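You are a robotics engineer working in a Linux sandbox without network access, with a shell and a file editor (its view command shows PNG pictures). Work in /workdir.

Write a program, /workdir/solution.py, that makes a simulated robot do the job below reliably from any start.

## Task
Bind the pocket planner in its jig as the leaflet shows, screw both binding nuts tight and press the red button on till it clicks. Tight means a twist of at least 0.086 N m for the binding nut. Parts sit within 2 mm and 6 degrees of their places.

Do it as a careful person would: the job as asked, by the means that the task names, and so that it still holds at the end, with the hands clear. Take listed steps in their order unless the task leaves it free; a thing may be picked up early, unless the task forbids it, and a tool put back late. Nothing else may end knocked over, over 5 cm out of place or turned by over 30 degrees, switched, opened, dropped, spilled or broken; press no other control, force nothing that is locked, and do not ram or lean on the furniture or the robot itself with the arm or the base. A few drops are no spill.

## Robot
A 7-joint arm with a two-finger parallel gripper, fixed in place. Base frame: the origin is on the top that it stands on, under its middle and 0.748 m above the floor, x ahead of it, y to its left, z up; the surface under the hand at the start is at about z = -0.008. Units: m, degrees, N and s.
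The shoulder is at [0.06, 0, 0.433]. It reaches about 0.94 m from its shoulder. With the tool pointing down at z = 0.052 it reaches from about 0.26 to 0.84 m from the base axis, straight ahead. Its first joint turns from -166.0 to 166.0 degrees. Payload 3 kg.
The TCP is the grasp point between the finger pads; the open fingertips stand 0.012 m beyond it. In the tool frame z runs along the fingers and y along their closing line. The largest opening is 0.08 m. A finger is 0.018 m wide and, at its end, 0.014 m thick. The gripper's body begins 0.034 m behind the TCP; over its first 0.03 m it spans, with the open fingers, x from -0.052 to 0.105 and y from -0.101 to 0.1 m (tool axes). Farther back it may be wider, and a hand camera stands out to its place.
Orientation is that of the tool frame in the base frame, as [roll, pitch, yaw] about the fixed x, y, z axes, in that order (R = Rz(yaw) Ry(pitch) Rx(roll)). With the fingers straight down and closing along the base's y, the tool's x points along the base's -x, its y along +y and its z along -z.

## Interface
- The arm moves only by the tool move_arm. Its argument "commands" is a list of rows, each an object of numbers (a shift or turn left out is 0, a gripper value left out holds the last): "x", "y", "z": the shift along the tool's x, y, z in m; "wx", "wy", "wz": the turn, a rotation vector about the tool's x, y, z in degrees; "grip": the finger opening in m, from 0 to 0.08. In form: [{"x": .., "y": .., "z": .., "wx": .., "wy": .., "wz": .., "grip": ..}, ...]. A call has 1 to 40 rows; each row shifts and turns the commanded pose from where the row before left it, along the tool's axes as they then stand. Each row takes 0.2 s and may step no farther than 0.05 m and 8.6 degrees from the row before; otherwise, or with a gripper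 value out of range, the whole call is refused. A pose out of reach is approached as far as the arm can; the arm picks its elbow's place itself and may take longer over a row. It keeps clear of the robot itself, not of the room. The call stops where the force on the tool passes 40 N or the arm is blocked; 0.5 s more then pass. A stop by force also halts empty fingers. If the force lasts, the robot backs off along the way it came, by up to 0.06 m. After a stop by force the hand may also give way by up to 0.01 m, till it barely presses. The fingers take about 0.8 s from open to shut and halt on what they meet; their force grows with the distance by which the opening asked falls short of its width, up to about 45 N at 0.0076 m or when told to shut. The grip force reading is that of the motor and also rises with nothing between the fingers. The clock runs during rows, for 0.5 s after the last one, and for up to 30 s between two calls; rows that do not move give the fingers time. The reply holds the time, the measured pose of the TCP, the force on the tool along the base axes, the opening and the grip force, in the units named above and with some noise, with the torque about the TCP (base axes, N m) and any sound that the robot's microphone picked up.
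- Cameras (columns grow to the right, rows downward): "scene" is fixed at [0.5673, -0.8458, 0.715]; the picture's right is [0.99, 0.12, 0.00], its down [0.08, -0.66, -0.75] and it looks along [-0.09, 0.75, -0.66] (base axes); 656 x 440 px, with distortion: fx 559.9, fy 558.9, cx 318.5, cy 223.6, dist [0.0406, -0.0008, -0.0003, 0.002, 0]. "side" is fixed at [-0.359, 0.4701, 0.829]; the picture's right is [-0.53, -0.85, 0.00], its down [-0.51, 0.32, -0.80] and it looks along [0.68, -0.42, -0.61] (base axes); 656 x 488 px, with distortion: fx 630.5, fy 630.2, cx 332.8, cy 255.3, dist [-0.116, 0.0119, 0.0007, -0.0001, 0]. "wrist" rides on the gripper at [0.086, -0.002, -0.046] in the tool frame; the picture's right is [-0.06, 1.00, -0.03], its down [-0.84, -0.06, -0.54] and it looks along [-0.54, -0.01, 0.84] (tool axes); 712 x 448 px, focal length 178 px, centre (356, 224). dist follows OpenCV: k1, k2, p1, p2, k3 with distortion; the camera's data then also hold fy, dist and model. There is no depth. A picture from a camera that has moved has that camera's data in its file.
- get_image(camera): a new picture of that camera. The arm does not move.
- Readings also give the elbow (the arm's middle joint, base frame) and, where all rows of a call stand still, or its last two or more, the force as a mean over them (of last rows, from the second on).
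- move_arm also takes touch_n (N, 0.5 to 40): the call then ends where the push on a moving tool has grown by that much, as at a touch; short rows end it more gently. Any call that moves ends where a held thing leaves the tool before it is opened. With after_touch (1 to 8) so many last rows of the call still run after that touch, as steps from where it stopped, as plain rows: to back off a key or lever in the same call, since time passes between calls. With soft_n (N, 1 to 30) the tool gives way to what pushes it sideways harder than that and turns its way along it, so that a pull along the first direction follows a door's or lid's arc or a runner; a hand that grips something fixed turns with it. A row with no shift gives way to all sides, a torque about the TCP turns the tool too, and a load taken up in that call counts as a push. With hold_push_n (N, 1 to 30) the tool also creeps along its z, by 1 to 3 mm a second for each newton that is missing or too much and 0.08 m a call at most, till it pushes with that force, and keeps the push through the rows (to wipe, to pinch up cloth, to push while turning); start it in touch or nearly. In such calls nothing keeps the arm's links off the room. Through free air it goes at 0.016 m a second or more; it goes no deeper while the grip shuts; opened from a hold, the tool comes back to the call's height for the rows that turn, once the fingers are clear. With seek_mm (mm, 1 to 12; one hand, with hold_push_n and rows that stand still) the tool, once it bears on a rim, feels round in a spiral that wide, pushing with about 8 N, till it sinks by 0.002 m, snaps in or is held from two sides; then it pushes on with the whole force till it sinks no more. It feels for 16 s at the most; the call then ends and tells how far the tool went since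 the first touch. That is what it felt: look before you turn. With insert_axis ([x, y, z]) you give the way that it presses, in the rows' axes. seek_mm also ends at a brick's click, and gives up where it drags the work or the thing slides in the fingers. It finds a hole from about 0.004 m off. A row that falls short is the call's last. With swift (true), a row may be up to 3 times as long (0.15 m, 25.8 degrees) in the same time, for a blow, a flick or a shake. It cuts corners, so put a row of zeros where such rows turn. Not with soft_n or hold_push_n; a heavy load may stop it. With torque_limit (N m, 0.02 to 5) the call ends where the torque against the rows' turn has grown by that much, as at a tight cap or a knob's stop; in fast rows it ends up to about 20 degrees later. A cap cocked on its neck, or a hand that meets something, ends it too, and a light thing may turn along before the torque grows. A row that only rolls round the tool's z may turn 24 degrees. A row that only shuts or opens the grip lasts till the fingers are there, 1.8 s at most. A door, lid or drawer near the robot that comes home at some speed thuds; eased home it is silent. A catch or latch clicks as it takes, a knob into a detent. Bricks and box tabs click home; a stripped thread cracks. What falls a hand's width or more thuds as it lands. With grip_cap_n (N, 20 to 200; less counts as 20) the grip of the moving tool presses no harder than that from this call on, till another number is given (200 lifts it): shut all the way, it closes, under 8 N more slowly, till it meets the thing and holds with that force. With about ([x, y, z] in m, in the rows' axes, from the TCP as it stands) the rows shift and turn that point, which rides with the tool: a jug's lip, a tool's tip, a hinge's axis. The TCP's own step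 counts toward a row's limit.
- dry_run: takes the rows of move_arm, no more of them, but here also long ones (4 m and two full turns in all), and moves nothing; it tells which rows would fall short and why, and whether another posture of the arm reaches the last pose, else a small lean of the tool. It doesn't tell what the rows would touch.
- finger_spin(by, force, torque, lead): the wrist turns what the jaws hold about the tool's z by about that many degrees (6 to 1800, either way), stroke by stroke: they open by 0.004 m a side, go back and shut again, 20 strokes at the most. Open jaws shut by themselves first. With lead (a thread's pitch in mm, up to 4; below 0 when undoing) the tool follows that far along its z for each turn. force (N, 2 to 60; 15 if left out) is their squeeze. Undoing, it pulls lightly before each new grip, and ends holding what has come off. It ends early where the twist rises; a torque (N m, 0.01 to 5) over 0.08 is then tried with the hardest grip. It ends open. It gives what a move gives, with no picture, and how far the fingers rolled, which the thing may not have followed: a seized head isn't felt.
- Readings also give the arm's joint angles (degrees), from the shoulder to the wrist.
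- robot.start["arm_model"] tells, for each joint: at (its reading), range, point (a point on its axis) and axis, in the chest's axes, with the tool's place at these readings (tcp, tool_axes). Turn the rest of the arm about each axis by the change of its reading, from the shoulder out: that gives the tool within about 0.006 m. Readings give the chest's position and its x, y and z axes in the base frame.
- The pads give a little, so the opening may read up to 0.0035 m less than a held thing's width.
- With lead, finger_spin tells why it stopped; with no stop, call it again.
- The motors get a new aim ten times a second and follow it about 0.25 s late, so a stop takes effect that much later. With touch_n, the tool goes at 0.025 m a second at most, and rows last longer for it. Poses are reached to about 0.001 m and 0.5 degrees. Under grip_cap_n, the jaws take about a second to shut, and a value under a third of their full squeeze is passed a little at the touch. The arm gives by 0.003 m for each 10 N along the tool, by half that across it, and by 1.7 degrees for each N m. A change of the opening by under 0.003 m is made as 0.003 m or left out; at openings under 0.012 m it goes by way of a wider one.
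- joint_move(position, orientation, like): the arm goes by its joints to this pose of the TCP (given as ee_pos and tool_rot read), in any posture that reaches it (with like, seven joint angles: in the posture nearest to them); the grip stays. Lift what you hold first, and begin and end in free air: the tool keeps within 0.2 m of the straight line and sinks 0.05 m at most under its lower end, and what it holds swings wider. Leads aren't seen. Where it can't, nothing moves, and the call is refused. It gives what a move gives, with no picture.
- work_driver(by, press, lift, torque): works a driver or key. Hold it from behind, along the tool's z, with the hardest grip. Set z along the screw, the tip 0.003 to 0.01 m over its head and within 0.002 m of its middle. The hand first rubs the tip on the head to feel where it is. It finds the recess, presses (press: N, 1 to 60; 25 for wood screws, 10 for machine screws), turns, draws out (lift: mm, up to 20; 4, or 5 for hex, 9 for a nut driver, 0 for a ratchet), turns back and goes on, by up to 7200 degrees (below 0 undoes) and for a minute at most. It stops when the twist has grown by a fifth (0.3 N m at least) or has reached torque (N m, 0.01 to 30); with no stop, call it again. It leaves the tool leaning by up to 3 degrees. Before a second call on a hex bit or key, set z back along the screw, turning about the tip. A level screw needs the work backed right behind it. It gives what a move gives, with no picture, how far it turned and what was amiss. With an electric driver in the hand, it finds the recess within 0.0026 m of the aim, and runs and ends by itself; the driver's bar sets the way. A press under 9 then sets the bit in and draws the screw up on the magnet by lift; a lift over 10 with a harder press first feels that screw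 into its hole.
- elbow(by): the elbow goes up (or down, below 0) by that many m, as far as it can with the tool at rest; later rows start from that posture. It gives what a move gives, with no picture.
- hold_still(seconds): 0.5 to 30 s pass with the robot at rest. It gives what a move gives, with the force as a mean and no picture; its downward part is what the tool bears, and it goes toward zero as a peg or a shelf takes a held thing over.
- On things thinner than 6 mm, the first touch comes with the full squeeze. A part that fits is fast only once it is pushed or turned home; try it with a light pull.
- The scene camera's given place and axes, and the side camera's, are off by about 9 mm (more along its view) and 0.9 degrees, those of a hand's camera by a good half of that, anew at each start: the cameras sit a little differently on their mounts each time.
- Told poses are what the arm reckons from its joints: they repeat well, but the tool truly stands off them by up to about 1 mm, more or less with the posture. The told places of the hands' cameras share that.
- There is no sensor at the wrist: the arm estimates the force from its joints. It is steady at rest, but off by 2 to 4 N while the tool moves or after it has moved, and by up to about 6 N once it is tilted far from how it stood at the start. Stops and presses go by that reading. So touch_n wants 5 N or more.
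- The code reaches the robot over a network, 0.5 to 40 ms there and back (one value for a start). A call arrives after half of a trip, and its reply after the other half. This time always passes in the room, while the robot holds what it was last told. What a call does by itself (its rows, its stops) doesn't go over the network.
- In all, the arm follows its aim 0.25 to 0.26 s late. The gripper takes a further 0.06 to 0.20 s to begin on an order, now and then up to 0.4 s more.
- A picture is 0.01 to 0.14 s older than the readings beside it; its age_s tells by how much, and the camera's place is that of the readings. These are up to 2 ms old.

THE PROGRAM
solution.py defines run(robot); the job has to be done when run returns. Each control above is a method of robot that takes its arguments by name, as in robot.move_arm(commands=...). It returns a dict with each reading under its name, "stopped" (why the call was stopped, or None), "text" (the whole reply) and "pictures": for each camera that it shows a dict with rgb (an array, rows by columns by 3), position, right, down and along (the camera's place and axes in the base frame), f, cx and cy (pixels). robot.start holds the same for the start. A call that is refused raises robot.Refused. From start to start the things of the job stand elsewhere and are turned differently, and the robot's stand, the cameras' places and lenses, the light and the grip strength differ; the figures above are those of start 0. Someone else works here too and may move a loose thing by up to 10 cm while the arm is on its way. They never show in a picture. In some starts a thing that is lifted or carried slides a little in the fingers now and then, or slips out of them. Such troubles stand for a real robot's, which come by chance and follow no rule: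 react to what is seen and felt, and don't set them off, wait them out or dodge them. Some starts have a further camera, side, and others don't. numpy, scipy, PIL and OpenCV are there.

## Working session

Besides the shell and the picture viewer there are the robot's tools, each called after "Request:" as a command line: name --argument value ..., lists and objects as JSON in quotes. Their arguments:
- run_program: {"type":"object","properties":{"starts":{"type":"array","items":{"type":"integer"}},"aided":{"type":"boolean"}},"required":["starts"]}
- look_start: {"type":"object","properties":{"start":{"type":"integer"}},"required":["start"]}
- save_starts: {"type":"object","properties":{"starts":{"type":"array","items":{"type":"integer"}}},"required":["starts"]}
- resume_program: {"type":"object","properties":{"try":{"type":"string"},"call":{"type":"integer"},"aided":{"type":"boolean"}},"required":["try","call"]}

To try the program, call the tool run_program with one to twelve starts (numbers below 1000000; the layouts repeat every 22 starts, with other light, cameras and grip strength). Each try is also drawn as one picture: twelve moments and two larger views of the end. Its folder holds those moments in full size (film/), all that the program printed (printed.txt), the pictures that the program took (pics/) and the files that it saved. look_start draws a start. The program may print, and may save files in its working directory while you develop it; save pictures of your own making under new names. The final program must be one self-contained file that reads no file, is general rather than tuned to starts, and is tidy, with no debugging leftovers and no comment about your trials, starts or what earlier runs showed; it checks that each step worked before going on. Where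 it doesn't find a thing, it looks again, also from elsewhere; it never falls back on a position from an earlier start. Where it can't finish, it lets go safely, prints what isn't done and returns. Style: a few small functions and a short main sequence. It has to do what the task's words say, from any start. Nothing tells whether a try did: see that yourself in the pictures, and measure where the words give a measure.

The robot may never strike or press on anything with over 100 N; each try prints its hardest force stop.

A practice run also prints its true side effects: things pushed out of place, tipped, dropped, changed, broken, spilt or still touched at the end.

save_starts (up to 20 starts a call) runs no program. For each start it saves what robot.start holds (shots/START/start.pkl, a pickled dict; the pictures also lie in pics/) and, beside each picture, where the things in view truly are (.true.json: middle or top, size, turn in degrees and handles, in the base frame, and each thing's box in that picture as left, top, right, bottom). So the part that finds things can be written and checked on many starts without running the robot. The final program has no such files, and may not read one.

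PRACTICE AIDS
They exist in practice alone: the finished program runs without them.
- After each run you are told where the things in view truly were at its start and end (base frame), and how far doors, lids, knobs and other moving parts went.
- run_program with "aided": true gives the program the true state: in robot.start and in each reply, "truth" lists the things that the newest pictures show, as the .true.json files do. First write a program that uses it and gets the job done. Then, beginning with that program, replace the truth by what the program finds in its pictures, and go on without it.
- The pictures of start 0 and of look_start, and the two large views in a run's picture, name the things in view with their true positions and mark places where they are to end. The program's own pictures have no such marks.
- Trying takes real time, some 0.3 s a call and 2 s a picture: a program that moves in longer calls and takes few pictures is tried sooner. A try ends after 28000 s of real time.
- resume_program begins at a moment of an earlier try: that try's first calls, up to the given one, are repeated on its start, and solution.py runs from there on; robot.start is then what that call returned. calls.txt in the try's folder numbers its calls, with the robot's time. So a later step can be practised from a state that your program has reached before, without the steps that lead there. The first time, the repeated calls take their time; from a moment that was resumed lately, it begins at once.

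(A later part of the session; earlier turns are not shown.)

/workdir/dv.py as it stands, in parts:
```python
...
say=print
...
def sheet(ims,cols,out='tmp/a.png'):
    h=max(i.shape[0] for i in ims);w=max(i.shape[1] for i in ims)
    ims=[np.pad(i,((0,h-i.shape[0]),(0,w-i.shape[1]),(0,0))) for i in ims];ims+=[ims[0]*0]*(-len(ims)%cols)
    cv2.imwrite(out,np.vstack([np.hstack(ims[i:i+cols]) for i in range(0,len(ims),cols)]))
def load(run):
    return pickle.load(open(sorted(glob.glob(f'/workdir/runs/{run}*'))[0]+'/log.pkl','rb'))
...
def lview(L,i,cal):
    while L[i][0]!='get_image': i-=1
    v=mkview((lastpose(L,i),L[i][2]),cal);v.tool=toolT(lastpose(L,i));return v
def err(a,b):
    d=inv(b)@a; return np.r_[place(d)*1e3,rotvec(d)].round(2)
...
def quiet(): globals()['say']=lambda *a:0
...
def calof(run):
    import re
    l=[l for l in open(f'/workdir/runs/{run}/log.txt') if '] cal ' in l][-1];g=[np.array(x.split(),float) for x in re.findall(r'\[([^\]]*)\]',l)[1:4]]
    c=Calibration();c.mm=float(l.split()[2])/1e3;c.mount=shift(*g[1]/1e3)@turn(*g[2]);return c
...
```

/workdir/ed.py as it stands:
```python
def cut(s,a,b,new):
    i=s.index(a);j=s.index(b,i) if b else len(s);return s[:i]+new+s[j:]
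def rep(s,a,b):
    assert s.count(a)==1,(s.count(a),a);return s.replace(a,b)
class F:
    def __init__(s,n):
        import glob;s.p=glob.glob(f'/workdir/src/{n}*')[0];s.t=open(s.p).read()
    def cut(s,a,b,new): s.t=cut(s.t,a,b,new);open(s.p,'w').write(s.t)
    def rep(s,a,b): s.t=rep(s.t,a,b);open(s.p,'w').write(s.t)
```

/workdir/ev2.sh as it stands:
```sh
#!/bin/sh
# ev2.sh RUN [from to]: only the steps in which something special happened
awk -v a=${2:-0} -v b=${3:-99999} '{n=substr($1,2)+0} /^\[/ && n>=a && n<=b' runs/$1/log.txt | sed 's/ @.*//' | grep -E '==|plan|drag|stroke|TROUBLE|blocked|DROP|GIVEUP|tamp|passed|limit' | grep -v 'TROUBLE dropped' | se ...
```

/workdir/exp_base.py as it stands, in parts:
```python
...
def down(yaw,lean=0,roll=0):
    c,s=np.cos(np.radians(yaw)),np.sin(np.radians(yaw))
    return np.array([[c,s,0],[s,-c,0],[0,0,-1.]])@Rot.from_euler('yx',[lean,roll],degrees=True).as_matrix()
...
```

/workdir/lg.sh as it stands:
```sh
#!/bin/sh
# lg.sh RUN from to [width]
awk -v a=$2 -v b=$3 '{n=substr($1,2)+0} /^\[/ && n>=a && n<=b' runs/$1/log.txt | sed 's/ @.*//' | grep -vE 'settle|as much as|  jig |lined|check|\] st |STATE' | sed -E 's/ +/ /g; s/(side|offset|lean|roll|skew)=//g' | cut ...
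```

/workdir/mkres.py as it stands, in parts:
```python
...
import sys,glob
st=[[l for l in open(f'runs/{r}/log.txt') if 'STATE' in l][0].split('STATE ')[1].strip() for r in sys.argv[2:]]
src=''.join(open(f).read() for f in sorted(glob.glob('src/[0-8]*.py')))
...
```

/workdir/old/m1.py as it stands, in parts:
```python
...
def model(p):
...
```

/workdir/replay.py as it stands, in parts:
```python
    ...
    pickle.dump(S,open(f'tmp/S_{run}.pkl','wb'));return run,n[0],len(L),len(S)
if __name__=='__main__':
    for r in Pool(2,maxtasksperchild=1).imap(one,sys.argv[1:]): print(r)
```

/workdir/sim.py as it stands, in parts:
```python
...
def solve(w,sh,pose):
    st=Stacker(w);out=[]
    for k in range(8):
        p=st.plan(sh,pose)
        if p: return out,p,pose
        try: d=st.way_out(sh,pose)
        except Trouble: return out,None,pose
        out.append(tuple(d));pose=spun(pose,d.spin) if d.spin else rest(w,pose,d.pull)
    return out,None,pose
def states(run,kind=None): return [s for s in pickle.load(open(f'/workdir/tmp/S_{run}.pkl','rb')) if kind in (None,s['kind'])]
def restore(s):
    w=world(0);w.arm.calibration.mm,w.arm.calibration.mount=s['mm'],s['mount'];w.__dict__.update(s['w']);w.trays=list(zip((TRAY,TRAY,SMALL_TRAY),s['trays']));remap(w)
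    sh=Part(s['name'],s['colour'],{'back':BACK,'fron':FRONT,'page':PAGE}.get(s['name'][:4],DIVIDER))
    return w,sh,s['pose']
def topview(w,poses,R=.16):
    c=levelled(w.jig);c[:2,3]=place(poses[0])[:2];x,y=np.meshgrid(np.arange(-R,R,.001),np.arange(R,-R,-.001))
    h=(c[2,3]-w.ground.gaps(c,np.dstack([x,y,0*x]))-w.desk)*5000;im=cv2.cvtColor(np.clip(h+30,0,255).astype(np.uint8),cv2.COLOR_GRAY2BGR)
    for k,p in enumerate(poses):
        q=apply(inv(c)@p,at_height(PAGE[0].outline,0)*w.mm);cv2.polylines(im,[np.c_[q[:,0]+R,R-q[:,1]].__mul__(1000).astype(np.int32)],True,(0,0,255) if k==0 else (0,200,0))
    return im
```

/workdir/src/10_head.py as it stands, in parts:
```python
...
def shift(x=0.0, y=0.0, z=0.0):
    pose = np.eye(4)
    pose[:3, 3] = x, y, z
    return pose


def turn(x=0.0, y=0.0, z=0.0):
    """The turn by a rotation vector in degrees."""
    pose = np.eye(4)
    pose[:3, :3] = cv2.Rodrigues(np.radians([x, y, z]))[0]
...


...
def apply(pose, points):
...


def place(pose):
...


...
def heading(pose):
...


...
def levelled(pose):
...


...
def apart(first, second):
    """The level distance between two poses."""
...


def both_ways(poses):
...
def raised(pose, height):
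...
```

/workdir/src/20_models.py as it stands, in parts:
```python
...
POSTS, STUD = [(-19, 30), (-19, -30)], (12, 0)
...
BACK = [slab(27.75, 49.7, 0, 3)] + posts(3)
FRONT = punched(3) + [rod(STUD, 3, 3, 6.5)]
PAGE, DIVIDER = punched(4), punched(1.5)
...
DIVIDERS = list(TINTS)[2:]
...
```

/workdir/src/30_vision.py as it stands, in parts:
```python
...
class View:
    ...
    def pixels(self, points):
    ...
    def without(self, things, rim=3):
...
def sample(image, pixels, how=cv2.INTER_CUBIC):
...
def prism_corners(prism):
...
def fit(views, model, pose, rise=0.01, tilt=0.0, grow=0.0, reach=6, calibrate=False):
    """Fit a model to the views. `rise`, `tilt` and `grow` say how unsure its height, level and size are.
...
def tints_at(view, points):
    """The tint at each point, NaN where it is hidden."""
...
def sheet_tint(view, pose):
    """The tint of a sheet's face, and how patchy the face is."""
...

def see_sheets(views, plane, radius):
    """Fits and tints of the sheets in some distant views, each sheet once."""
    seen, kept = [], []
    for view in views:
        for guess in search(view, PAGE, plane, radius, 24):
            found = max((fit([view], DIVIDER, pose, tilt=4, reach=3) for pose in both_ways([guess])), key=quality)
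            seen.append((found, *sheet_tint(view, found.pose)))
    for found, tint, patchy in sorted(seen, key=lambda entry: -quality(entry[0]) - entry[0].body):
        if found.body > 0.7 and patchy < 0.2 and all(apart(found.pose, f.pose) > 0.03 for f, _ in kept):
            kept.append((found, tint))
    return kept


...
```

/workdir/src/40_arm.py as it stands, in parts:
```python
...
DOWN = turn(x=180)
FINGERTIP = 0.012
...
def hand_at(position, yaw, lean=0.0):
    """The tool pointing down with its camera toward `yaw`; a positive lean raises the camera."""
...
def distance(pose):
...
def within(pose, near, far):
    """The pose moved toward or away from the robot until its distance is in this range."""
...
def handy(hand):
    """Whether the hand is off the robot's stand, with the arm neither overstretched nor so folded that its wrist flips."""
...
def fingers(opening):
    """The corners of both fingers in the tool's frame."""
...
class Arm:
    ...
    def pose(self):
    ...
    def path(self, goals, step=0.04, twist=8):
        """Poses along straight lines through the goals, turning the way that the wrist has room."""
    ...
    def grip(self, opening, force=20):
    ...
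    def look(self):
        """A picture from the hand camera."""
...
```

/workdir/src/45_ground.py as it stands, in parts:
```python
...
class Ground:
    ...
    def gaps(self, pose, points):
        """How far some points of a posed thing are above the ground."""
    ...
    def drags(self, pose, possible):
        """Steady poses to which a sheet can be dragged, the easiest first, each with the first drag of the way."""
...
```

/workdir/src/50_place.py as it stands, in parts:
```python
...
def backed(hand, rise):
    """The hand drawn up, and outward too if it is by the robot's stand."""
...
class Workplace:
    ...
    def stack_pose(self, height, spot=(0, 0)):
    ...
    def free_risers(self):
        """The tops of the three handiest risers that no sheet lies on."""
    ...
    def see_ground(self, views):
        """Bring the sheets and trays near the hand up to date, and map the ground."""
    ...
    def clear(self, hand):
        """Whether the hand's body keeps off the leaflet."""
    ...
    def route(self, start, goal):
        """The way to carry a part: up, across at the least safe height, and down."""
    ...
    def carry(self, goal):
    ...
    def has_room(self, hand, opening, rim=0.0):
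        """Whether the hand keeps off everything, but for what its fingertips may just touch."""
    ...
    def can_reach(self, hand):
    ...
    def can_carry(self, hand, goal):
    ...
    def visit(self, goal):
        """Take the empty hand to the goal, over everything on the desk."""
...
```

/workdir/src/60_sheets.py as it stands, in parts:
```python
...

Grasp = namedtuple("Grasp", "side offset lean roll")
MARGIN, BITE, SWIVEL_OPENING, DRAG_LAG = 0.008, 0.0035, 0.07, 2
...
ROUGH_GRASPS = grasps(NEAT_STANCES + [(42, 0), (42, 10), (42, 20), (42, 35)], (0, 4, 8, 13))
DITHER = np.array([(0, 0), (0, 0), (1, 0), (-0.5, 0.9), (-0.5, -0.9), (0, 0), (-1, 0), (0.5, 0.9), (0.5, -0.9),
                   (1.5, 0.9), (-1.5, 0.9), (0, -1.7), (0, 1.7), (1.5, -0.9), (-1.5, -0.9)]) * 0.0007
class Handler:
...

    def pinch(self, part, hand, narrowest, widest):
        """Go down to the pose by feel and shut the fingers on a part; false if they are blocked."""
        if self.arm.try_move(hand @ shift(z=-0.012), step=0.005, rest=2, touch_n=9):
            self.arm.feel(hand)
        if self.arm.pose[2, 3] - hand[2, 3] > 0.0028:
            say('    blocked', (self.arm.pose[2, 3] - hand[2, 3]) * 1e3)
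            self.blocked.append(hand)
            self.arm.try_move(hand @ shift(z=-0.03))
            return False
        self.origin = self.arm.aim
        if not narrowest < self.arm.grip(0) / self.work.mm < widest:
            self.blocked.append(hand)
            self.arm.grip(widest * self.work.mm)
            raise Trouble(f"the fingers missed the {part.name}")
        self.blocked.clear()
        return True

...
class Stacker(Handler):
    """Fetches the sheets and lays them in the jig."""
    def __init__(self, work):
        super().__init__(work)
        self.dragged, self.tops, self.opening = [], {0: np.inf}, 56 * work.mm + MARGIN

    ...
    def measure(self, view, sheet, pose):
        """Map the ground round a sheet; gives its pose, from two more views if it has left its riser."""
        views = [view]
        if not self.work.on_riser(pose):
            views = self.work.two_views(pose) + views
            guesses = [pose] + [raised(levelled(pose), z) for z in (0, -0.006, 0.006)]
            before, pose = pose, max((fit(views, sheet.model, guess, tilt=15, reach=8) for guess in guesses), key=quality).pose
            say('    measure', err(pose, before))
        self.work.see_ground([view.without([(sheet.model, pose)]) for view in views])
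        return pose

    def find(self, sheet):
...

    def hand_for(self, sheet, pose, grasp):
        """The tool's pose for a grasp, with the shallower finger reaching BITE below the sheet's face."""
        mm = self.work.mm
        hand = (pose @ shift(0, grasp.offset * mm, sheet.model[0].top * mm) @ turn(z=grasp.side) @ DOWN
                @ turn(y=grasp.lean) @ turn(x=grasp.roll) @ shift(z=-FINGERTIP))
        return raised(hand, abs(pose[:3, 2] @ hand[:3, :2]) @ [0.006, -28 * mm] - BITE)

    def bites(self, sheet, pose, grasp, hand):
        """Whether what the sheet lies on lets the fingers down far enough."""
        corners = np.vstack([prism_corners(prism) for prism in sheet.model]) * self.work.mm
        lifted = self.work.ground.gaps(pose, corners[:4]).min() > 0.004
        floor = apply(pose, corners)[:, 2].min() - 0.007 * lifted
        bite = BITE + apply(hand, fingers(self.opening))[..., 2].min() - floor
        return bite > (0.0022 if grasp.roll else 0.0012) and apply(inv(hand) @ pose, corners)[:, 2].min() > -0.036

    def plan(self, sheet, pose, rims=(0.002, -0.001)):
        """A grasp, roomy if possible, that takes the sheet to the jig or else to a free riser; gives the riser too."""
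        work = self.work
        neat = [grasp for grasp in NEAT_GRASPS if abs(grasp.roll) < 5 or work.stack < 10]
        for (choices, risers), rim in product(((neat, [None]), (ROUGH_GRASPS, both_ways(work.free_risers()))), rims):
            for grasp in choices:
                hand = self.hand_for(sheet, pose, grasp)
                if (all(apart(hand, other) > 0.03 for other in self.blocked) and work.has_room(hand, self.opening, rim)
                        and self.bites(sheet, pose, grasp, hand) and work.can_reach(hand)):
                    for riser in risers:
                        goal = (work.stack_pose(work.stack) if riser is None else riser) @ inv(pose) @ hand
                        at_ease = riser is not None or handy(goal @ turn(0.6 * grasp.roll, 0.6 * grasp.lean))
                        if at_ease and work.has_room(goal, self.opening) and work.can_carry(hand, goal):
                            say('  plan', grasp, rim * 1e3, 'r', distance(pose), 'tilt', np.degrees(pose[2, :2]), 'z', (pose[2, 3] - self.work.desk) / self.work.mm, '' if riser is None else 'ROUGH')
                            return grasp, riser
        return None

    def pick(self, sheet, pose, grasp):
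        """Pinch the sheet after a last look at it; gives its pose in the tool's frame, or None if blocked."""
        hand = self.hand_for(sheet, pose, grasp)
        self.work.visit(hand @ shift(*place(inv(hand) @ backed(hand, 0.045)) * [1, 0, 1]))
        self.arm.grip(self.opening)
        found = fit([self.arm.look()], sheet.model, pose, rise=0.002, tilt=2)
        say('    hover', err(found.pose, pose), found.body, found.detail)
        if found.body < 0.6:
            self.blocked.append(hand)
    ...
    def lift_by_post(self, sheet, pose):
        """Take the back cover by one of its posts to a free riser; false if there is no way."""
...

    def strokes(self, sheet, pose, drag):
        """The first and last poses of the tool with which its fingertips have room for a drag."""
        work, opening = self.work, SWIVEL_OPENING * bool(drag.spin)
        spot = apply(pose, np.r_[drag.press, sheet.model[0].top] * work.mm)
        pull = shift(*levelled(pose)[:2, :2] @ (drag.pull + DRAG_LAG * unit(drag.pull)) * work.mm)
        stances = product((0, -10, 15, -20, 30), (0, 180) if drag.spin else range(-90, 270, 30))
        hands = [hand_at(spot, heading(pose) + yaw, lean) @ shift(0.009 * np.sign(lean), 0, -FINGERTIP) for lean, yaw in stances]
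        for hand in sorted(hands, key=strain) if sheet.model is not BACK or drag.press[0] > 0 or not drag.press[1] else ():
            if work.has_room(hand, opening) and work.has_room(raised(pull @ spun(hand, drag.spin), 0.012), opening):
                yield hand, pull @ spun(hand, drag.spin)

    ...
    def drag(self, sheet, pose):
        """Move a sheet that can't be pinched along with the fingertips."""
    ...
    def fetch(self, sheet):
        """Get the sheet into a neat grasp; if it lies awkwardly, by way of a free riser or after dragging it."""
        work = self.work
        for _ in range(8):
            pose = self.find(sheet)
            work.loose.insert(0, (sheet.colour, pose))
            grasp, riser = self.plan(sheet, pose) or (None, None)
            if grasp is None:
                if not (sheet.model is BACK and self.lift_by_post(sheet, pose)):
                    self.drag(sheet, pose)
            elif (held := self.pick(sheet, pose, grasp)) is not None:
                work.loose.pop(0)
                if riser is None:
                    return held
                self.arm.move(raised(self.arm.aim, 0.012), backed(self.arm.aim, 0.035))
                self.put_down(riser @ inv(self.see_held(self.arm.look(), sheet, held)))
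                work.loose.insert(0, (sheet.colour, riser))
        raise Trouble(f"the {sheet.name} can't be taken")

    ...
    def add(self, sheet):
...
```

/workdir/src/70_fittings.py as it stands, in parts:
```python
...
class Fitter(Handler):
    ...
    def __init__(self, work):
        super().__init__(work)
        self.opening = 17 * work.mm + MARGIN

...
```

```bash
cd /workdir && cat > tmp/p1.py <<'E'
from ed import F
f=F('50')
f.cut('    def route(','    def carry(','''    def route(self, start, goal):
        """The way to carry a part: up, across at the least safe height, and down. The hand makes wide turns upright."""
        ends = [raised(pose, 0.012 * (pose[2, 3] < self.desk + 0.08)) for pose in (start, goal)]
        turns = start[:3, 0] @ goal[:3, 0] < 0.6
        for height in self.desk + np.array([0.095, 0.13, 0.17, 0.22]) + 0.08 * turns * norm(goal[:2, 2]):
            way = [backed(pose, max(height - pose[2, 3], 0)) for pose in ends]
            way[1:1] = [within(hand_at(place(pose), heading(pose)) if turns else pose, 0.37, 0.72) for pose in way]
            if all(self.clear(pose) for pose in self.arm.path(way) if pose[2, 3] > height - 0.001):
                break
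        return [ends[0], *way, ends[1], goal]

''')
E
PYTHONPATH=$PYTHONPATH:. python3 tmp/p1.py; cat seq.py | head -30; python3 seq.py 038_start116 424 660 10; ./lg.sh 038_start116 424 660 120 | grep tray
```

```text
"""seq.py RUN from to max ...: crops of the successive find views, labelled with what was done next"""
from dv import *
import re
ims=[];A=sys.argv[1:]
for run,a,b,mx in zip(A[::4],A[1::4],A[2::4],A[3::4]):
    L=load(run);c=calof(run);E=[];name=None
    for l in open(f'runs/{run}/log.txt'):
        if l[0]!='[': continue
        i=int(l[1:l.index(']')]);l=l.split(' @')[0].strip()
        if '] == ' in l: name=l.split('== ')[1]
        if not int(a)<=i<=int(b): continue
        if 'recognise' in l: E.append([i,name,'',''])
        elif E and ' drag (' in l: E[-1][2]='D'+re.sub(r'\.\d*| (?=[-\d(])','',l.split('drag ')[1].split(' to ')[0]);E[-1][3]=re.sub(r'\.\d*','',l.split('tilt')[1])
        elif E and ' plan ' in l: E[-1][2]='P'+re.sub(r'[a-zA-Z= ]','',l.split('plan')[1].split(')')[0]);E[-1][3]=re.sub(r'\.\d*','',l.split('tilt')[-1])[-22:]
        elif E and ('blocked' in l or 'TROUBLE' in l): E[-1][3]+=' '+('blk' if 'blocked' in l else l.split()[-1])
    for k in sorted(set(np.linspace(0,len(E)-1,int(mx)).round().astype(int))) if E else ():
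        i,name,t1,t2=E[k];v=lview(L,i-1,c);T=[t for t in L[i-1][2]['truth'] if t['name']==name];p=place(v.tool@shift(.03,0,.1))
        if T: p=min((t['centre'] for t in T),key=lambda q:norm((q-p)[:2]))
        im=cv2.resize(crop(v,p,1,260),(240,240),interpolation=cv2.INTER_AREA)
        for t,y in ((f'{i} {t1}',12),(t2,234)):
            cv2.putText(im,t,(2,y),0,.4,(255,255,255),3);cv2.putText(im,t,(2,y),0,.4,(0,0,160),1,cv2.LINE_AA)
        ims.append(im)
    del L
sheet(ims,6)
[435] tray 0 [-0.71 0.44 -0. ] 0.8291 0.8277
[435] tray 2 [-0.68 0.42 0.06] 0.9319 0.9319
[458] tray 0 [-6.28 3.8 1.09] 0.8183 0.3878
[458] tray 2 [-0.7 0.62 0.16] 0.8911 0.8889
[481] tray 0 [-6.62 -0.32 0.66] 0.8135 0.4461
[481] tray 2 [-0.92 0.65 0.17] 0.8667 0.8438
[504] tray 0 [-3.28 1.54 0.61] 0.8164 0.4228
[504] tray 2 [-74.16 69.08 88.15] 0.4706 0.35
[525] tray 0 [-8.18 -0.7 0.78] 0.8045 0.4518
[546] tray 0 [-4.55 3.15 1.08] 0.8182 0.3328
[569] tray 0 [-3.55 -0.02 0.39] 0.8218 0.5109
[592] tray 0 [-2.13 1.16 0.45] 0.8282 0.8305
[622] tray 0 [-4.86 1.41 0.69] 0.8082 0.3802
[645] tray 0 [0.01 0.09 0.02] 0.7881 0.7888
```

View /workdir/tmp/a.png

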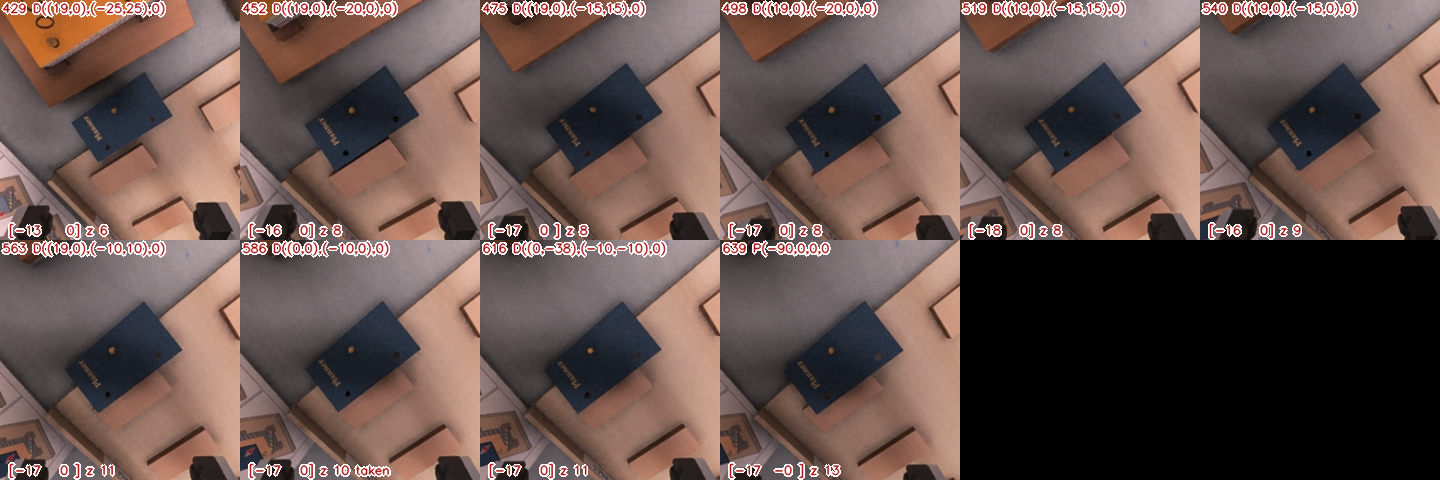

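```bash
cd /workdir && cat > tmp/q1.py <<'E'
from dv import *
ims=[]
for r in '038_start110','038_start117x','038_start119':
    if r[-1]=='x': continue
    L=load(r);c=calof(r);name=None
    for l in open(f'runs/{r}/log.txt'):
        if '] == ' in l: name=l.split('== ')[1].split(' @')[0]
        if 'recognise' in l and 'divider' in name:
            i=int(l[1:l.index(']')]);v=lview(L,i-1,c);t=[t for t in L[i-1][2]['truth'] if t['name']==name][0]
            p=shift(*t['centre'])@turn(z=t['yaw'])@shift(y=.004);p=fit([v],DIVIDER,p,tilt=4).pose
            x,y=np.meshgrid(np.arange(-32,32,.25),np.arange(-40,-64,-.25));P=apply(p,np.dstack([x,y,0*x+1.5])*c.mm)
            im=sample(v.rgb,v.pixels(P))[...,::-1].copy();d=norm(tints_at(v,P)-sheet_tint(v,p)[0],axis=2);m=d<np.nanmedian(d[-4])/2
            row=m[56];col=m[:,int(np.nonzero(row)[0].mean())]
            print(name,t['size'],round(c.mm*1e3,3),x[0][row].min(),x[0][row].max(),y[:,0][col].min());ims.append(im)
sheet(ims,6)
E
PYTHONPATH=$PYTHONPATH:. python3 tmp/q1.py
```

```text
pink divider [0.055, 0.106, 0.002] 0.973 16.75 29.5 -58.75
purple divider [0.055, 0.106, 0.002] 0.973 7.25 19.75 -58.5
green divider [0.055, 0.106, 0.002] 0.973 -1.5 10.25 -58.25
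yellow divider [0.055, 0.106, 0.002] 0.973 -10.25 1.75 -58.0
orange divider [0.055, 0.106, 0.002] 0.973 -19.25 -7.25 -58.0
pink divider [0.052, 0.101, 0.001] 0.93 16.25 29.5 -58.75
purple divider [0.052, 0.101, 0.001] 0.93 7.5 19.75 -58.5
green divider [0.052, 0.101, 0.001] 0.93 -1.25 10.5 -58.0
yellow divider [0.052, 0.101, 0.001] 0.93 -10.5 2.0 -58.75
orange divider [0.052, 0.101, 0.001] 0.93 -19.0 -7.5 -58.25
```

```bash
cd /workdir && cp -r src old/src_038 && (time PYTHONPATH=$PYTHONPATH:. python3 tmp/mc.py) 2>&1 | head -5; cat > tmp/p1.py <<'E'
from ed import F
f=F('60')
f.cut('Grasp = namedtuple','DITHER = ','''# A grasp pinches a width at a spot (in the sheet's millimetres, z from its face), with the hand at three angles.
Grasp = namedtuple("Grasp", "spot width side lean roll")
MARGIN, BITE, SWIVEL_OPENING, DRAG_LAG = 0.008, 0.0035, 0.07, 2


def grasps(stances, rolls):
    """Ways to pinch a sheet across its width, the plainest first. A stance is an offset and a lean toward one end."""
    ways = {(side, end * offset, -end * lean * side // 90, sign * roll)
            for side, (offset, lean), roll, end, sign in product((-90, 90), stances, rolls, (1, -1), (1, -1))}
    ways = sorted(ways, key=lambda way: (way[0] / 180 + abs(np.array(way[1:])) @ [0.09, 0.14, 0.5], way))
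    return [Grasp((0, offset, 0), 56, side, lean, roll) for side, offset, lean, roll in ways]


def handles(view, sheet, pose):
    """Ways to pinch a sheet by a post, by its stud or by its tab."""
    if sheet.model is BACK:
        ways = product((0, 20, -20, 40, -40, 55), range(-180, 180, 45), POSTS)
        return [Grasp((*post, 18), 5, side, lean, 0) for lean, side, post in ways]
    if sheet.model is FRONT:
        return [Grasp((*STUD, 2.5), 6, side, 0, 0) for side in range(-90, 270, 30)]
    ways = product((0, 10, 20), (0, 4, -4), (-90, 90)) if sheet.model is DIVIDER else ()
    return [Grasp((see_tab(view, pose), -60.5, 0), 11, side, -lean * side // 90, roll) for lean, roll, side in ways]


NEAT_STANCES = [(0, 0), (12, 0), (23, 0), (23, 10), (23, 20)]
NEAT_GRASPS = grasps(NEAT_STANCES, (0, 4, 8))
ROUGH_GRASPS = grasps(NEAT_STANCES + [(42, 0), (42, 10), (42, 20), (42, 35)], (0, 4, 8, 13))
''')
f.rep("self.dragged, self.tops, self.opening = [], {0: np.inf}, 56 * work.mm + MARGIN","self.handles, self.dragged, self.tops = [], [], {0: np.inf}")
f.rep("""        self.work.see_ground([view.without([(sheet.model, pose)]) for view in views])
""","""        self.work.see_ground([view.without([(sheet.model, pose)]) for view in views])
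        self.handles = handles(view, sheet, pose)
""")
f.cut('    def hand_for(','    def strokes(','''    def hand_for(self, sheet, pose, grasp):
        """The tool's pose for a grasp, with the shallower finger reaching BITE below its spot."""
        mm = self.work.mm
        hand = (pose @ shift(*np.add(grasp.spot, (0, 0, sheet.model[0].top)) * mm) @ turn(z=grasp.side) @ DOWN
                @ turn(y=grasp.lean) @ turn(x=grasp.roll) @ shift(z=-FINGERTIP))
        return raised(hand, abs(pose[:3, 2] @ hand[:3, :2]) @ [0.006, -grasp.width * mm / 2] - BITE)

    def bites(self, sheet, pose, grasp, hand):
        """Whether what the sheet lies on lets the fingers down far enough."""
        corners = np.vstack([prism_corners(prism) for prism in sheet.model]) * self.work.mm
        lifted = self.work.ground.gaps(pose, corners[:4]).min() > 0.004
        floor = apply(pose, corners)[:, 2].min() - 0.007 * lifted
        bite = BITE + apply(hand, fingers(self.span(grasp.width)))[..., 2].min() - floor
        return bite > (0.0022 if grasp.roll else 0.0012) and apply(inv(hand) @ pose, corners)[:, 2].min() > -0.036

    def plan(self, sheet, pose, rims=(0.002, -0.001)):
        """A grasp, roomy if possible, that takes the sheet to the jig or else to a free riser; gives the riser too."""
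        work, free = self.work, both_ways(self.work.free_risers())
        neat = [grasp for grasp in NEAT_GRASPS if abs(grasp.roll) < 5 or work.stack < 10]
        for (choices, risers), rim in product(((neat, [None]), (ROUGH_GRASPS + self.handles, free)), rims):
            for grasp in choices:
                hand, opening = self.hand_for(sheet, pose, grasp), self.span(grasp.width)
                if (all(apart(hand, other) > 0.03 for other in self.blocked) and work.has_room(hand, opening, rim)
                        and self.bites(sheet, pose, grasp, hand) and work.can_reach(hand)):
                    for riser in risers:
                        goal = (work.stack_pose(work.stack) if riser is None else riser) @ inv(pose) @ hand
                        at_ease = riser is not None or handy(goal @ turn(0.6 * grasp.roll, 0.6 * grasp.lean))
                        if at_ease and work.has_room(goal, opening) and work.can_carry(hand, goal):
                            say('  plan', grasp, rim * 1e3, 'r', distance(pose), 'tilt', np.degrees(pose[2, :2]), 'z', (pose[2, 3] - self.work.desk) / self.work.mm, '' if riser is None else 'ROUGH')
                            return grasp, riser
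        return None

    def pick(self, sheet, pose, grasp):
        """Pinch the sheet after a last look at it; gives its pose in the tool's frame, or None if blocked."""
        hand = self.hand_for(sheet, pose, grasp)
        self.work.visit(hand @ shift(*place(inv(hand) @ backed(hand, 0.045)) * [1, 0, 1]))
        self.arm.grip(self.span(grasp.width))
        found = fit([self.arm.look()], sheet.model, pose, rise=0.002, tilt=2)
        say('    hover', err(found.pose, pose), found.body, found.detail)
        if found.body < 0.6:
            self.blocked.append(hand)
        elif self.pinch(sheet, self.hand_for(sheet, found.pose, grasp), 0.88 * grasp.width - 3.4, grasp.width + 6):
            return inv(self.arm.pose) @ found.pose
        return None

''')
f.rep('''                if not (sheet.model is BACK and self.lift_by_post(sheet, pose)):
                    self.drag(sheet, pose)
''','''                self.drag(sheet, pose)
''')
f.rep('''    def pinch(self, part''','''    def span(self, width):
        """The opening with which the fingers go round something of this width."""
        return width * self.work.mm + MARGIN

    def pinch(self, part''')
f=F('70');f.rep("self.opening = 17 * work.mm + MARGIN","self.opening = self.span(17)")
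f=F('30')
f.rep('''def see_sheets(''','''def see_tab(view, pose):
    """Where along its end a divider has its tab."""
    across = np.arange(-28, 29)
    tints = tints_at(view, apply(pose, np.c_[across, 0 * across - 54, 0 * across] * view.calibration.mm))
    unlike = np.nan_to_num(norm(tints - sheet_tint(view, pose)[0], axis=1), nan=1)
    return int(across[5 + np.convolve(unlike, np.ones(11), "valid").argmin()])


def see_sheets(''')
s=open('sim.py').read().replace("    st=Stacker(w);out=[]\n","    st=Stacker(w);out=[];st.handles=simhandles(sh)\n")+'''def simhandles(sh):
    keep=dv.see_tab;dv.see_tab=lambda *a:22-9*DIVIDERS.index(sh.colour)
    try: return handles(None,sh,None)
    finally: dv.see_tab=keep
'''
open('sim.py','w').write(s)
E
PYTHONPATH=$PYTHONPATH:. python3 tmp/p1.py; (time PYTHONPATH=$PYTHONPATH:. python3 tmp/mc.py) 2>&1 | head -5
```

```text
192 ok 192 drags [149  33   9   0   1] time 62 9
[]

real	0m33.883s
user	1m0.402s
192 ok 192 drags [164  19   8   1] time 46 9
[]

real	0m25.537s
user	0m46.835s
```

```bash
cd /workdir && cat replay.py | head -60; ls tmp/S_*; cat > tmp/r1.py <<'E'
"""first hard state of each episode in the replayed runs"""
from sim import *
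quiet()
def episodes():
    for f in sorted(glob.glob('tmp/S_*.pkl')):
        run=f[6:-4];last=None
        for s in states(run,'pose'):
            w,sh,pose=restore(s);st=Stacker(w)
            if not st.plan(sh,pose):
                key=(s['name'],w.stack)
                yield run,s,key!=last
                last=key
if __name__=='__main__':
    E=[];ims=[]
    for run,s,first in episodes():
        w,sh,pose=restore(s);st=Stacker(w);st.handles=simhandles(sh);p=st.plan(sh,pose)
        E.append((run,s,first))
        if first:
            print();print(run[4:],s.get('i'),s['name'],np.degrees(pose[2,:2]).round(),end=' ')
            im=topview(w,[pose],.12);cv2.putText(im,f"{run[9:]} {s.get('i')} {s['name'][:6]} {'H' if p else ''}",(2,12),0,.45,(0,255,255));ims.append(im)
        print('H' if p else '.',end='')
    pickle.dump(E,open('tmp/hard.pkl','wb'));sheet(ims,7)
E
PYTHONPATH=$PYTHONPATH:. python3 tmp/r1.py
```

```text
"""replay.py RUN... : re-run the run's own solution.py against its log; dumps states to tmp/S_RUN.pkl"""
import sys,pickle,numpy as np,cv2,copy as cp
from multiprocessing import Pool
cv2.setNumThreads(0)
def one(run):
    src=open(f'runs/{run}/solution.py').read();src=src[:src.index('# ---- drop bench' if '# ---- drop bench' in src else '# ---- development logging')]
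    G={'say':lambda *a:0,'err':lambda a,b:np.zeros(6),'print':lambda *a:0,'__name__':'x'};exec(src,G)
    L=pickle.load(open(f'runs/{run}/log.pkl','rb'));n=[1];S=[]
    T=[(int(l[1:l.index(']')]),l) for l in open(f'runs/{run}/log.txt') if l[0]=='[']
    D=[i for i,l in T if 'DROP' in l];NO={i for i,l in T if 'recognise' in l and '[]' in l};RF=[i for i,l in T if 'Refused swing' in l]
    class R:
        start=L[0][2]
        class Refused(Exception): pass
        def __getattr__(s,name):
            def f(**k):
                if name=='joint_move' and n[0] in RF: RF.remove(n[0]);raise R.Refused()
                assert L[n[0]][0]==name,(n,name);n[0]+=1;return L[n[0]-1][2]
            return f
    W,St=G['Workplace'],G['Stacker'];carry=W.carry
    def c(s,goal):
        d=[i for i in D if n[0]<i<=n[0]+2 and any('grip' in r for j in range(n[0],i) for r in L[j][1].get('commands',[]))]
        if d:
            n[0]=d[0];s.arm.reply=L[d[0]-1][2];s.arm.aim=s.arm.pose;raise G['Trouble']('dropped')
        carry(s,goal)
    W.carry=c
    def snap(s,kind,sheet,**k):
        w=s.work;S.append(dict(i=n[0],kind=kind,name=sheet.name,colour=sheet.colour,mm=w.mm,mount=w.arm.calibration.mount,blocked=list(s.blocked),dragged=[(tuple(d[0]),*d[1:]) for d in s.dragged],
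          w={a:cp.deepcopy(getattr(w,a)) for a in ('jig','leaflet','tints','loose','seat','stack','fitted')},trays=[p for _,p in w.trays],**k))
    rec,mea=St.recognise,St.measure
    def r(s,view,sheet,expected):
        p=None if n[0] in NO else rec(s,view,sheet,expected)
        snap(s,'rec',sheet,pose=p,expected=expected,pic=({k:s.arm.reply[k] for k in('ee_pos','tool_rot','opening')},L[n[0]-1][2]));return p
    def m(s,view,sheet,pose):
        p=mea(s,view,sheet,pose);snap(s,'pose',sheet,pose=p);return p
    St.recognise,St.measure=r,m
    try: G['run'](R())
    except Exception as e: print(run,repr(e)[:100])
    pickle.dump(S,open(f'tmp/S_{run}.pkl','wb'));return run,n[0],len(L),len(S)
if __name__=='__main__':
    for r in Pool(2,maxtasksperchild=1).imap(one,sys.argv[1:]): print(r)
tmp/S_037_start103.pkl
tmp/S_037_start104.pkl
tmp/S_037_start106.pkl
tmp/S_037_start107.pkl
tmp/S_037_start109.pkl
tmp/S_037_start88.pkl
tmp/S_037_start89.pkl
tmp/S_037_start91.pkl
tmp/S_037_start93.pkl
tmp/S_037_start95.pkl
tmp/S_037_start97.pkl

start103 241 page block [26.  2.] ........
start104 62 back cover [17.  0.] H
start104 212 pink divider [-20.   5.] ....
start104 642 yellow divider [-0. -0.] ..HHH.HH.HHH.
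start106 123 page block [ 30. -15.] .
start106 483 pink divider [-15.   1.] .
start107 225 pink divider [-1.  0.] .....
start109 139 pink divider [-4.  0.] .........
start89 211 pink divider [-5.  0.] .....
start89 475 green divider [-4. -0.] .HHHH.
start89 664 yellow divider [-4. -1.] H
start89 830 front cover [19.  1.] H.HHHHHHHHHHHHHHHHHHH..HHH
start91 225 page block [-24.   1.] ...
start91 385 purple divider [20.  1.] ..................
start93 670 orange divider [0. 0.] .
start95 392 green divider [13. -0.] HHHHHHHHHHHH
start95 808 yellow divider [-3.  6.] ......................................
start97 636 page block [-18.   1.] .
start97 895 page block [-2.  0.] ...........
```

View /workdir/tmp/a.png

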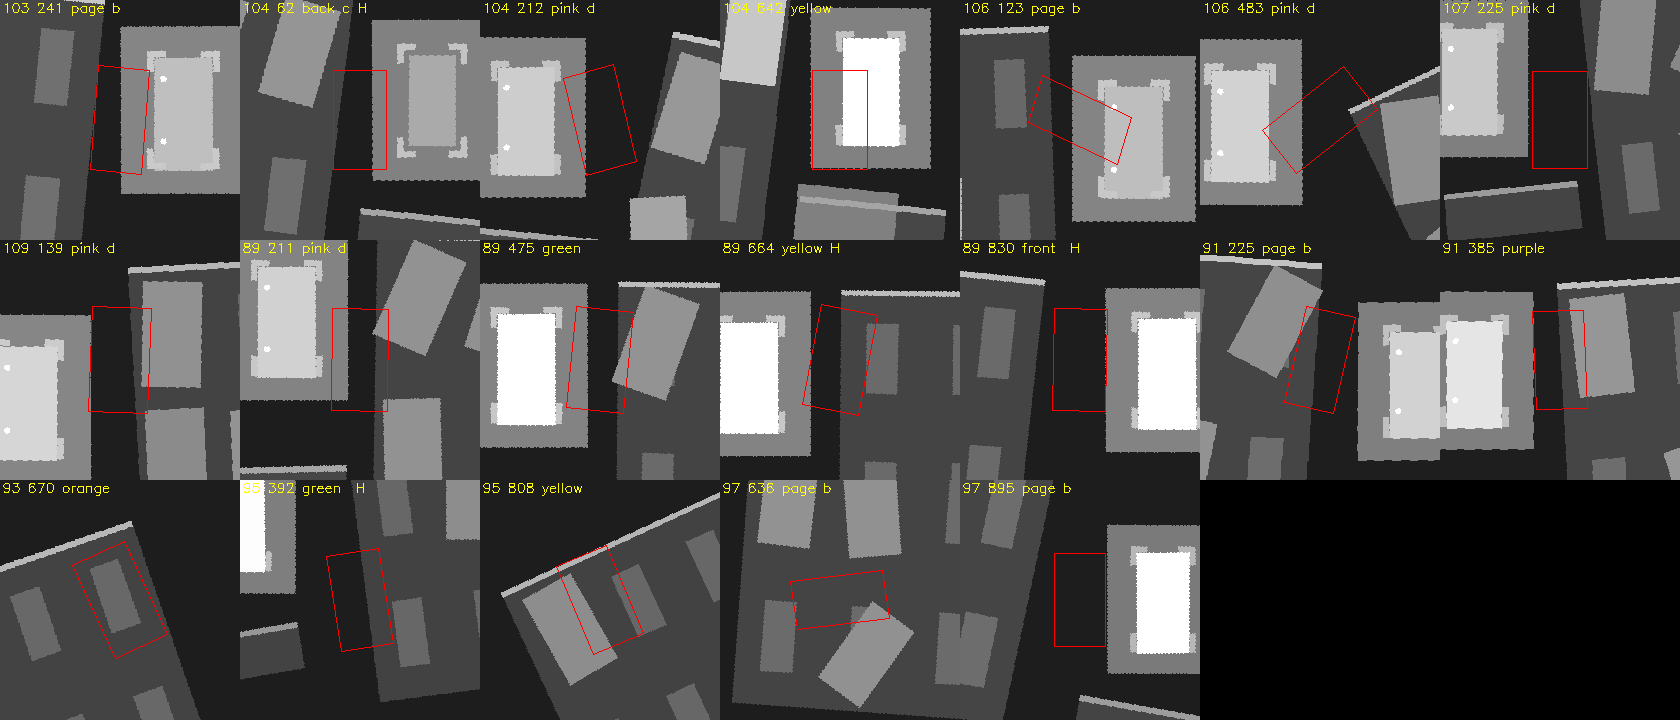

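```bash
cd /workdir && cat > tmp/r2.py <<'E'
from sim import *
quiet()
E=pickle.load(open('tmp/hard.pkl','rb'))
for run,s,first in E:
    if (run[9:],s['i']) in (('107',225),('109',139),('104',642),('97',895),('91',385),('89',211)):
        w,sh,pose=restore(s);x,y=np.meshgrid(np.arange(-50,51,5),np.arange(70,-71,-20))
        print(run,s['i'],'z',round((pose[2,3]-w.desk)/w.mm,1),np.degrees(pose[2,:2]).round(1),len(list(islice(w.ground.drags(pose,lambda d:True),400))))
        print(((pose[2,3]-w.ground.gaps(levelled(pose),np.dstack([x,y,0*x])*w.mm)-w.desk)/w.mm).round().astype(int))
E
PYTHONPATH=$PYTHONPATH:. python3 tmp/r2.py; ./ev2.sh 037_start107 200 | cut -c1-700;  ./ev2.sh 037_start109 130 | cut -c1-900
```

```text
037_start104 642 z 15.7 [-0.5 -0. ] 0
[[ 0  0  0  0  0 20 20 20 20 20 20 20 20 20 20 20 20 20 20  0  0]
 [ 0  0  0  0  0  0  0  0  0  0  0  0  0  0  0  0  0  0  0  0  0]
 [20 20 20 20 20 20 20 20 20 20 20 20 20 20 20 20  0  0  0  0  0]
 [51 51 51 51 51 51 51 51 51 51 33 20 20 20 20 20  0  0  0  0  0]
 [51 51 51 51 51 51 51 51 51 51 20 20 20 20 20 20  0  0  0  0  0]
 [51 51 51 51 51 51 51 51 51 51 20 20 20 20 20 20  0  0  0  0  0]
 [51 51 51 51 51 51 51 51 51 51 20 20 20 20 20 20  0  0  0  0  0]
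 [51 51 51 51 51 51 51 51 51 51 33 20 20 20 20 20  0  0  0  0  0]]
037_start107 225 z -0.0 [-1.2  0. ] 0
[[20 20 20 20  0  0  0  0  0  0  0  0  0  0  0  0  8  8 22 22 22]
 [20 20 20 20  0  0  0  0  0  0  0  0  0  0  0  0  8  8 22 22 22]
 [20 20 20 20  0  0  0  0  0  0  0  0  0  0  0  0  0  8  8  8 22]
 [20 20 20 20  0  0  0  0  0  0  0  0  0  0  0  0  0  8  8  8  8]
 [20 20 20 20  0  0  0  0  0  0  0  0  0  0  0  0  0  8  8  8  8]
 [20 20 20 20  0  0  0  0  0  0  0  0  0  0  0  0  0  0  8  8  8]
 [ 0  0  0  0  0  0  0  0  0  0  0  0  0  0  0  0  0  0  8  8  8]
 [25 25 25 25 25 25 25 25 25  8  8  8  8  8  0  0  0  0  0  8  8]]
037_start109 139 z 18.2 [-4.   0.4] 400
[[ 0  0  0  0  0  0  0  0  0  0  0  7  7  7 22 22 22 22 22 22 22]
 [ 0  0  0  0  0  0  0  0  0  0  0  0  7  7 22 22 22 22 22 22 22]
 [20 20 20 20 20  0  0  0  0  0  0  0  7  7 22 22 22 22 22 22 22]
 [20 20 20 20 20  0  0  0  0  0  0  0  0  7  7 22 22 22 22 22 22]
 [20 20 20 20 20  0  0  0  0  0  0  0  0  7  7 22 22 22 22 22 22]
 [20 20 20 20 20  0  0  0  0  0  0  0  0  7  7  7  7  7  7  7  7]
 [20 20 20 20 20  0  0  0  0  0  0  0  0  0  7  7 21 21 21 21 21]
 [20 20 20 20 20  0  0  0  0  0  0  0  0  0  7  7 21 21 21 21 21]]
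037_start89 211 z 20.0 [-5.1  0.1] 400
[[35 35 20 20 20 20 20 20  0  0  0  0  0  7  7  7 23 23 23 23 23]
 [35 35 20 20 20 20 20 20  0  0  0  0  0  7  7 23 23 23 23 23 23]
 [35 35 20 20 20 20 20 20  0  0  0  0  0 23 23 23 23 23 23 23 23]
 [35 35 20 20 20 20 20 20  0  0  0  0  0  7  7  7  7  7  7  7  7]
 [35 35 33 20 20 20 20 20  0  0  0  0  0  7  7  7  7  7  7  7  7]
 [20 20 20 20 20 20 20 20  0  0  0  0  0  7  7  7  7  7  7  7  7]
 [ 0  0  0  0  0  0  0  0  0  0  0  0  0  7  7 23 23 23 23 23 23]
 [ 0  0  0  0  0  0  0  0  0  0  0  0  0  7  7 23 23 23 23 23 23]]
037_start91 385 z 9.3 [20.4  0.7] 400
[[20 20 20 20 20  0  0  0  0  0  8  8  8  8  8  8  8  8  8  8  8]
 [20 20 20 20 20  0  0  0  0  0  8  8  8 24 24 24 24 24 24 24 24]
 [20 20 20 20 20  0  0  0  0  0  8  8  8 24 24 24 24 24 24 24 24]
 [20 20 20 20 20  0  0  0  0  0  8  8  8 24 24 24 24 24 24 24 24]
 [20 20 20 20 20  0  0  0  0  0  0  8  8  8 24 24 24 24 24 24 24]
 [20 20 20 20 20  0  0  0  0  0  0  8  8  8 24 24 24 24 24 24 24]
 [20 20 20 20 20  0  0  0  0  0  0  8  8  8  8  8  8  8  8  8  8]
 [20 20 20 20 20  0  0  0  0  0  0  8  8  8  8  8  8  8  8  8  8]]
037_start97 895 z -0.2 [-1.8  0.4] 58
[[ 8  8  0  0  0  0  0  0  0  0  0  0  0  0  0  0 20 20 20 20 20]
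 [ 8  0  0  0  0  0  0  0  0  0  0  0  0  0  0  0 20 20 20 20 20]
 [ 8  0  0  0  0  0  0  0  0  0  0  0  0  0  0  0 20 20 20 20 20]
 [ 0  0  0  0  0  0  0  0  0  0  0  0  0  0  0  0 20 20 20 20 20]
 [ 0  0  0  0  0  0  0  0  0  0  0  0  0  0  0  0 20 20 20 20 20]
 [ 0  0  0  0  0  0  0  0  0  0  0  0  0  0  0  0 20 20 20 20 20]
 [ 0  0  0  0  0  0  0  0  0  0  0  0  0  0  0  0 20 20 20 20 20]
 [ 0  0  0  0  0  0  0  0  0  0  0  0  0  0  0  0 20 20 20 20 20]]
; plan (-90,0,0,0) 2 r54 t[0 0] z16 ; DROP [33 -18 68]
[214] == pink divider; TROUBLE the pink divider is hemmed in
[232] == pink divider; TROUBLE the pink divider is hemmed in
[248] == pink divider; TROUBLE the pink divider is hemmed in
[264] == pink divider; TROUBLE the pink divider is hemmed in
[280] == pink divider; TROUBLE the pink divider is hemmed in; GIVEUP the pink divider is not in its place
[134] == pink divider; plan (-90,0,0,0) 4 r35 t[0 0] z22 ; drag ((0,0),(5,0),0) to [36 0 3 0 0 0] t[-4 0] z18; stroke 0 270; plan (-90,0,0,0) 4 r35 t[0 0] z22 ; drag ((0,0),(5,0),0) to [36 0 13 0 0 0] t[19 0] z10; stroke 0 270; plan (-90,0,0,0) 4 r35 t[0 0] z22 ; drag ((0,0),(35,0),0) to [36 0 12 0 0 0] t[20 0] z10; stroke 0 270; plan (-90,23,10,-4) 4 r37 t[14 11] z16 ; drag ((19,-38),(-15,15),0) to [-15 15 6 12 -15 0] t[20 0] z10; stroke 0 270; TROUBLE the pink divider is hemmed in
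[226] == pink divider; TROUBLE the pink divider is hemmed in
[242] == pink divider; TROUBLE the pink divider is hemmed in
[258] == pink divider; TROUBLE the pink divider is hemmed in
[274] == pink divider; TROUBLE the pink divider is hemmed in; GIVEUP the pink divider is not in its place
```

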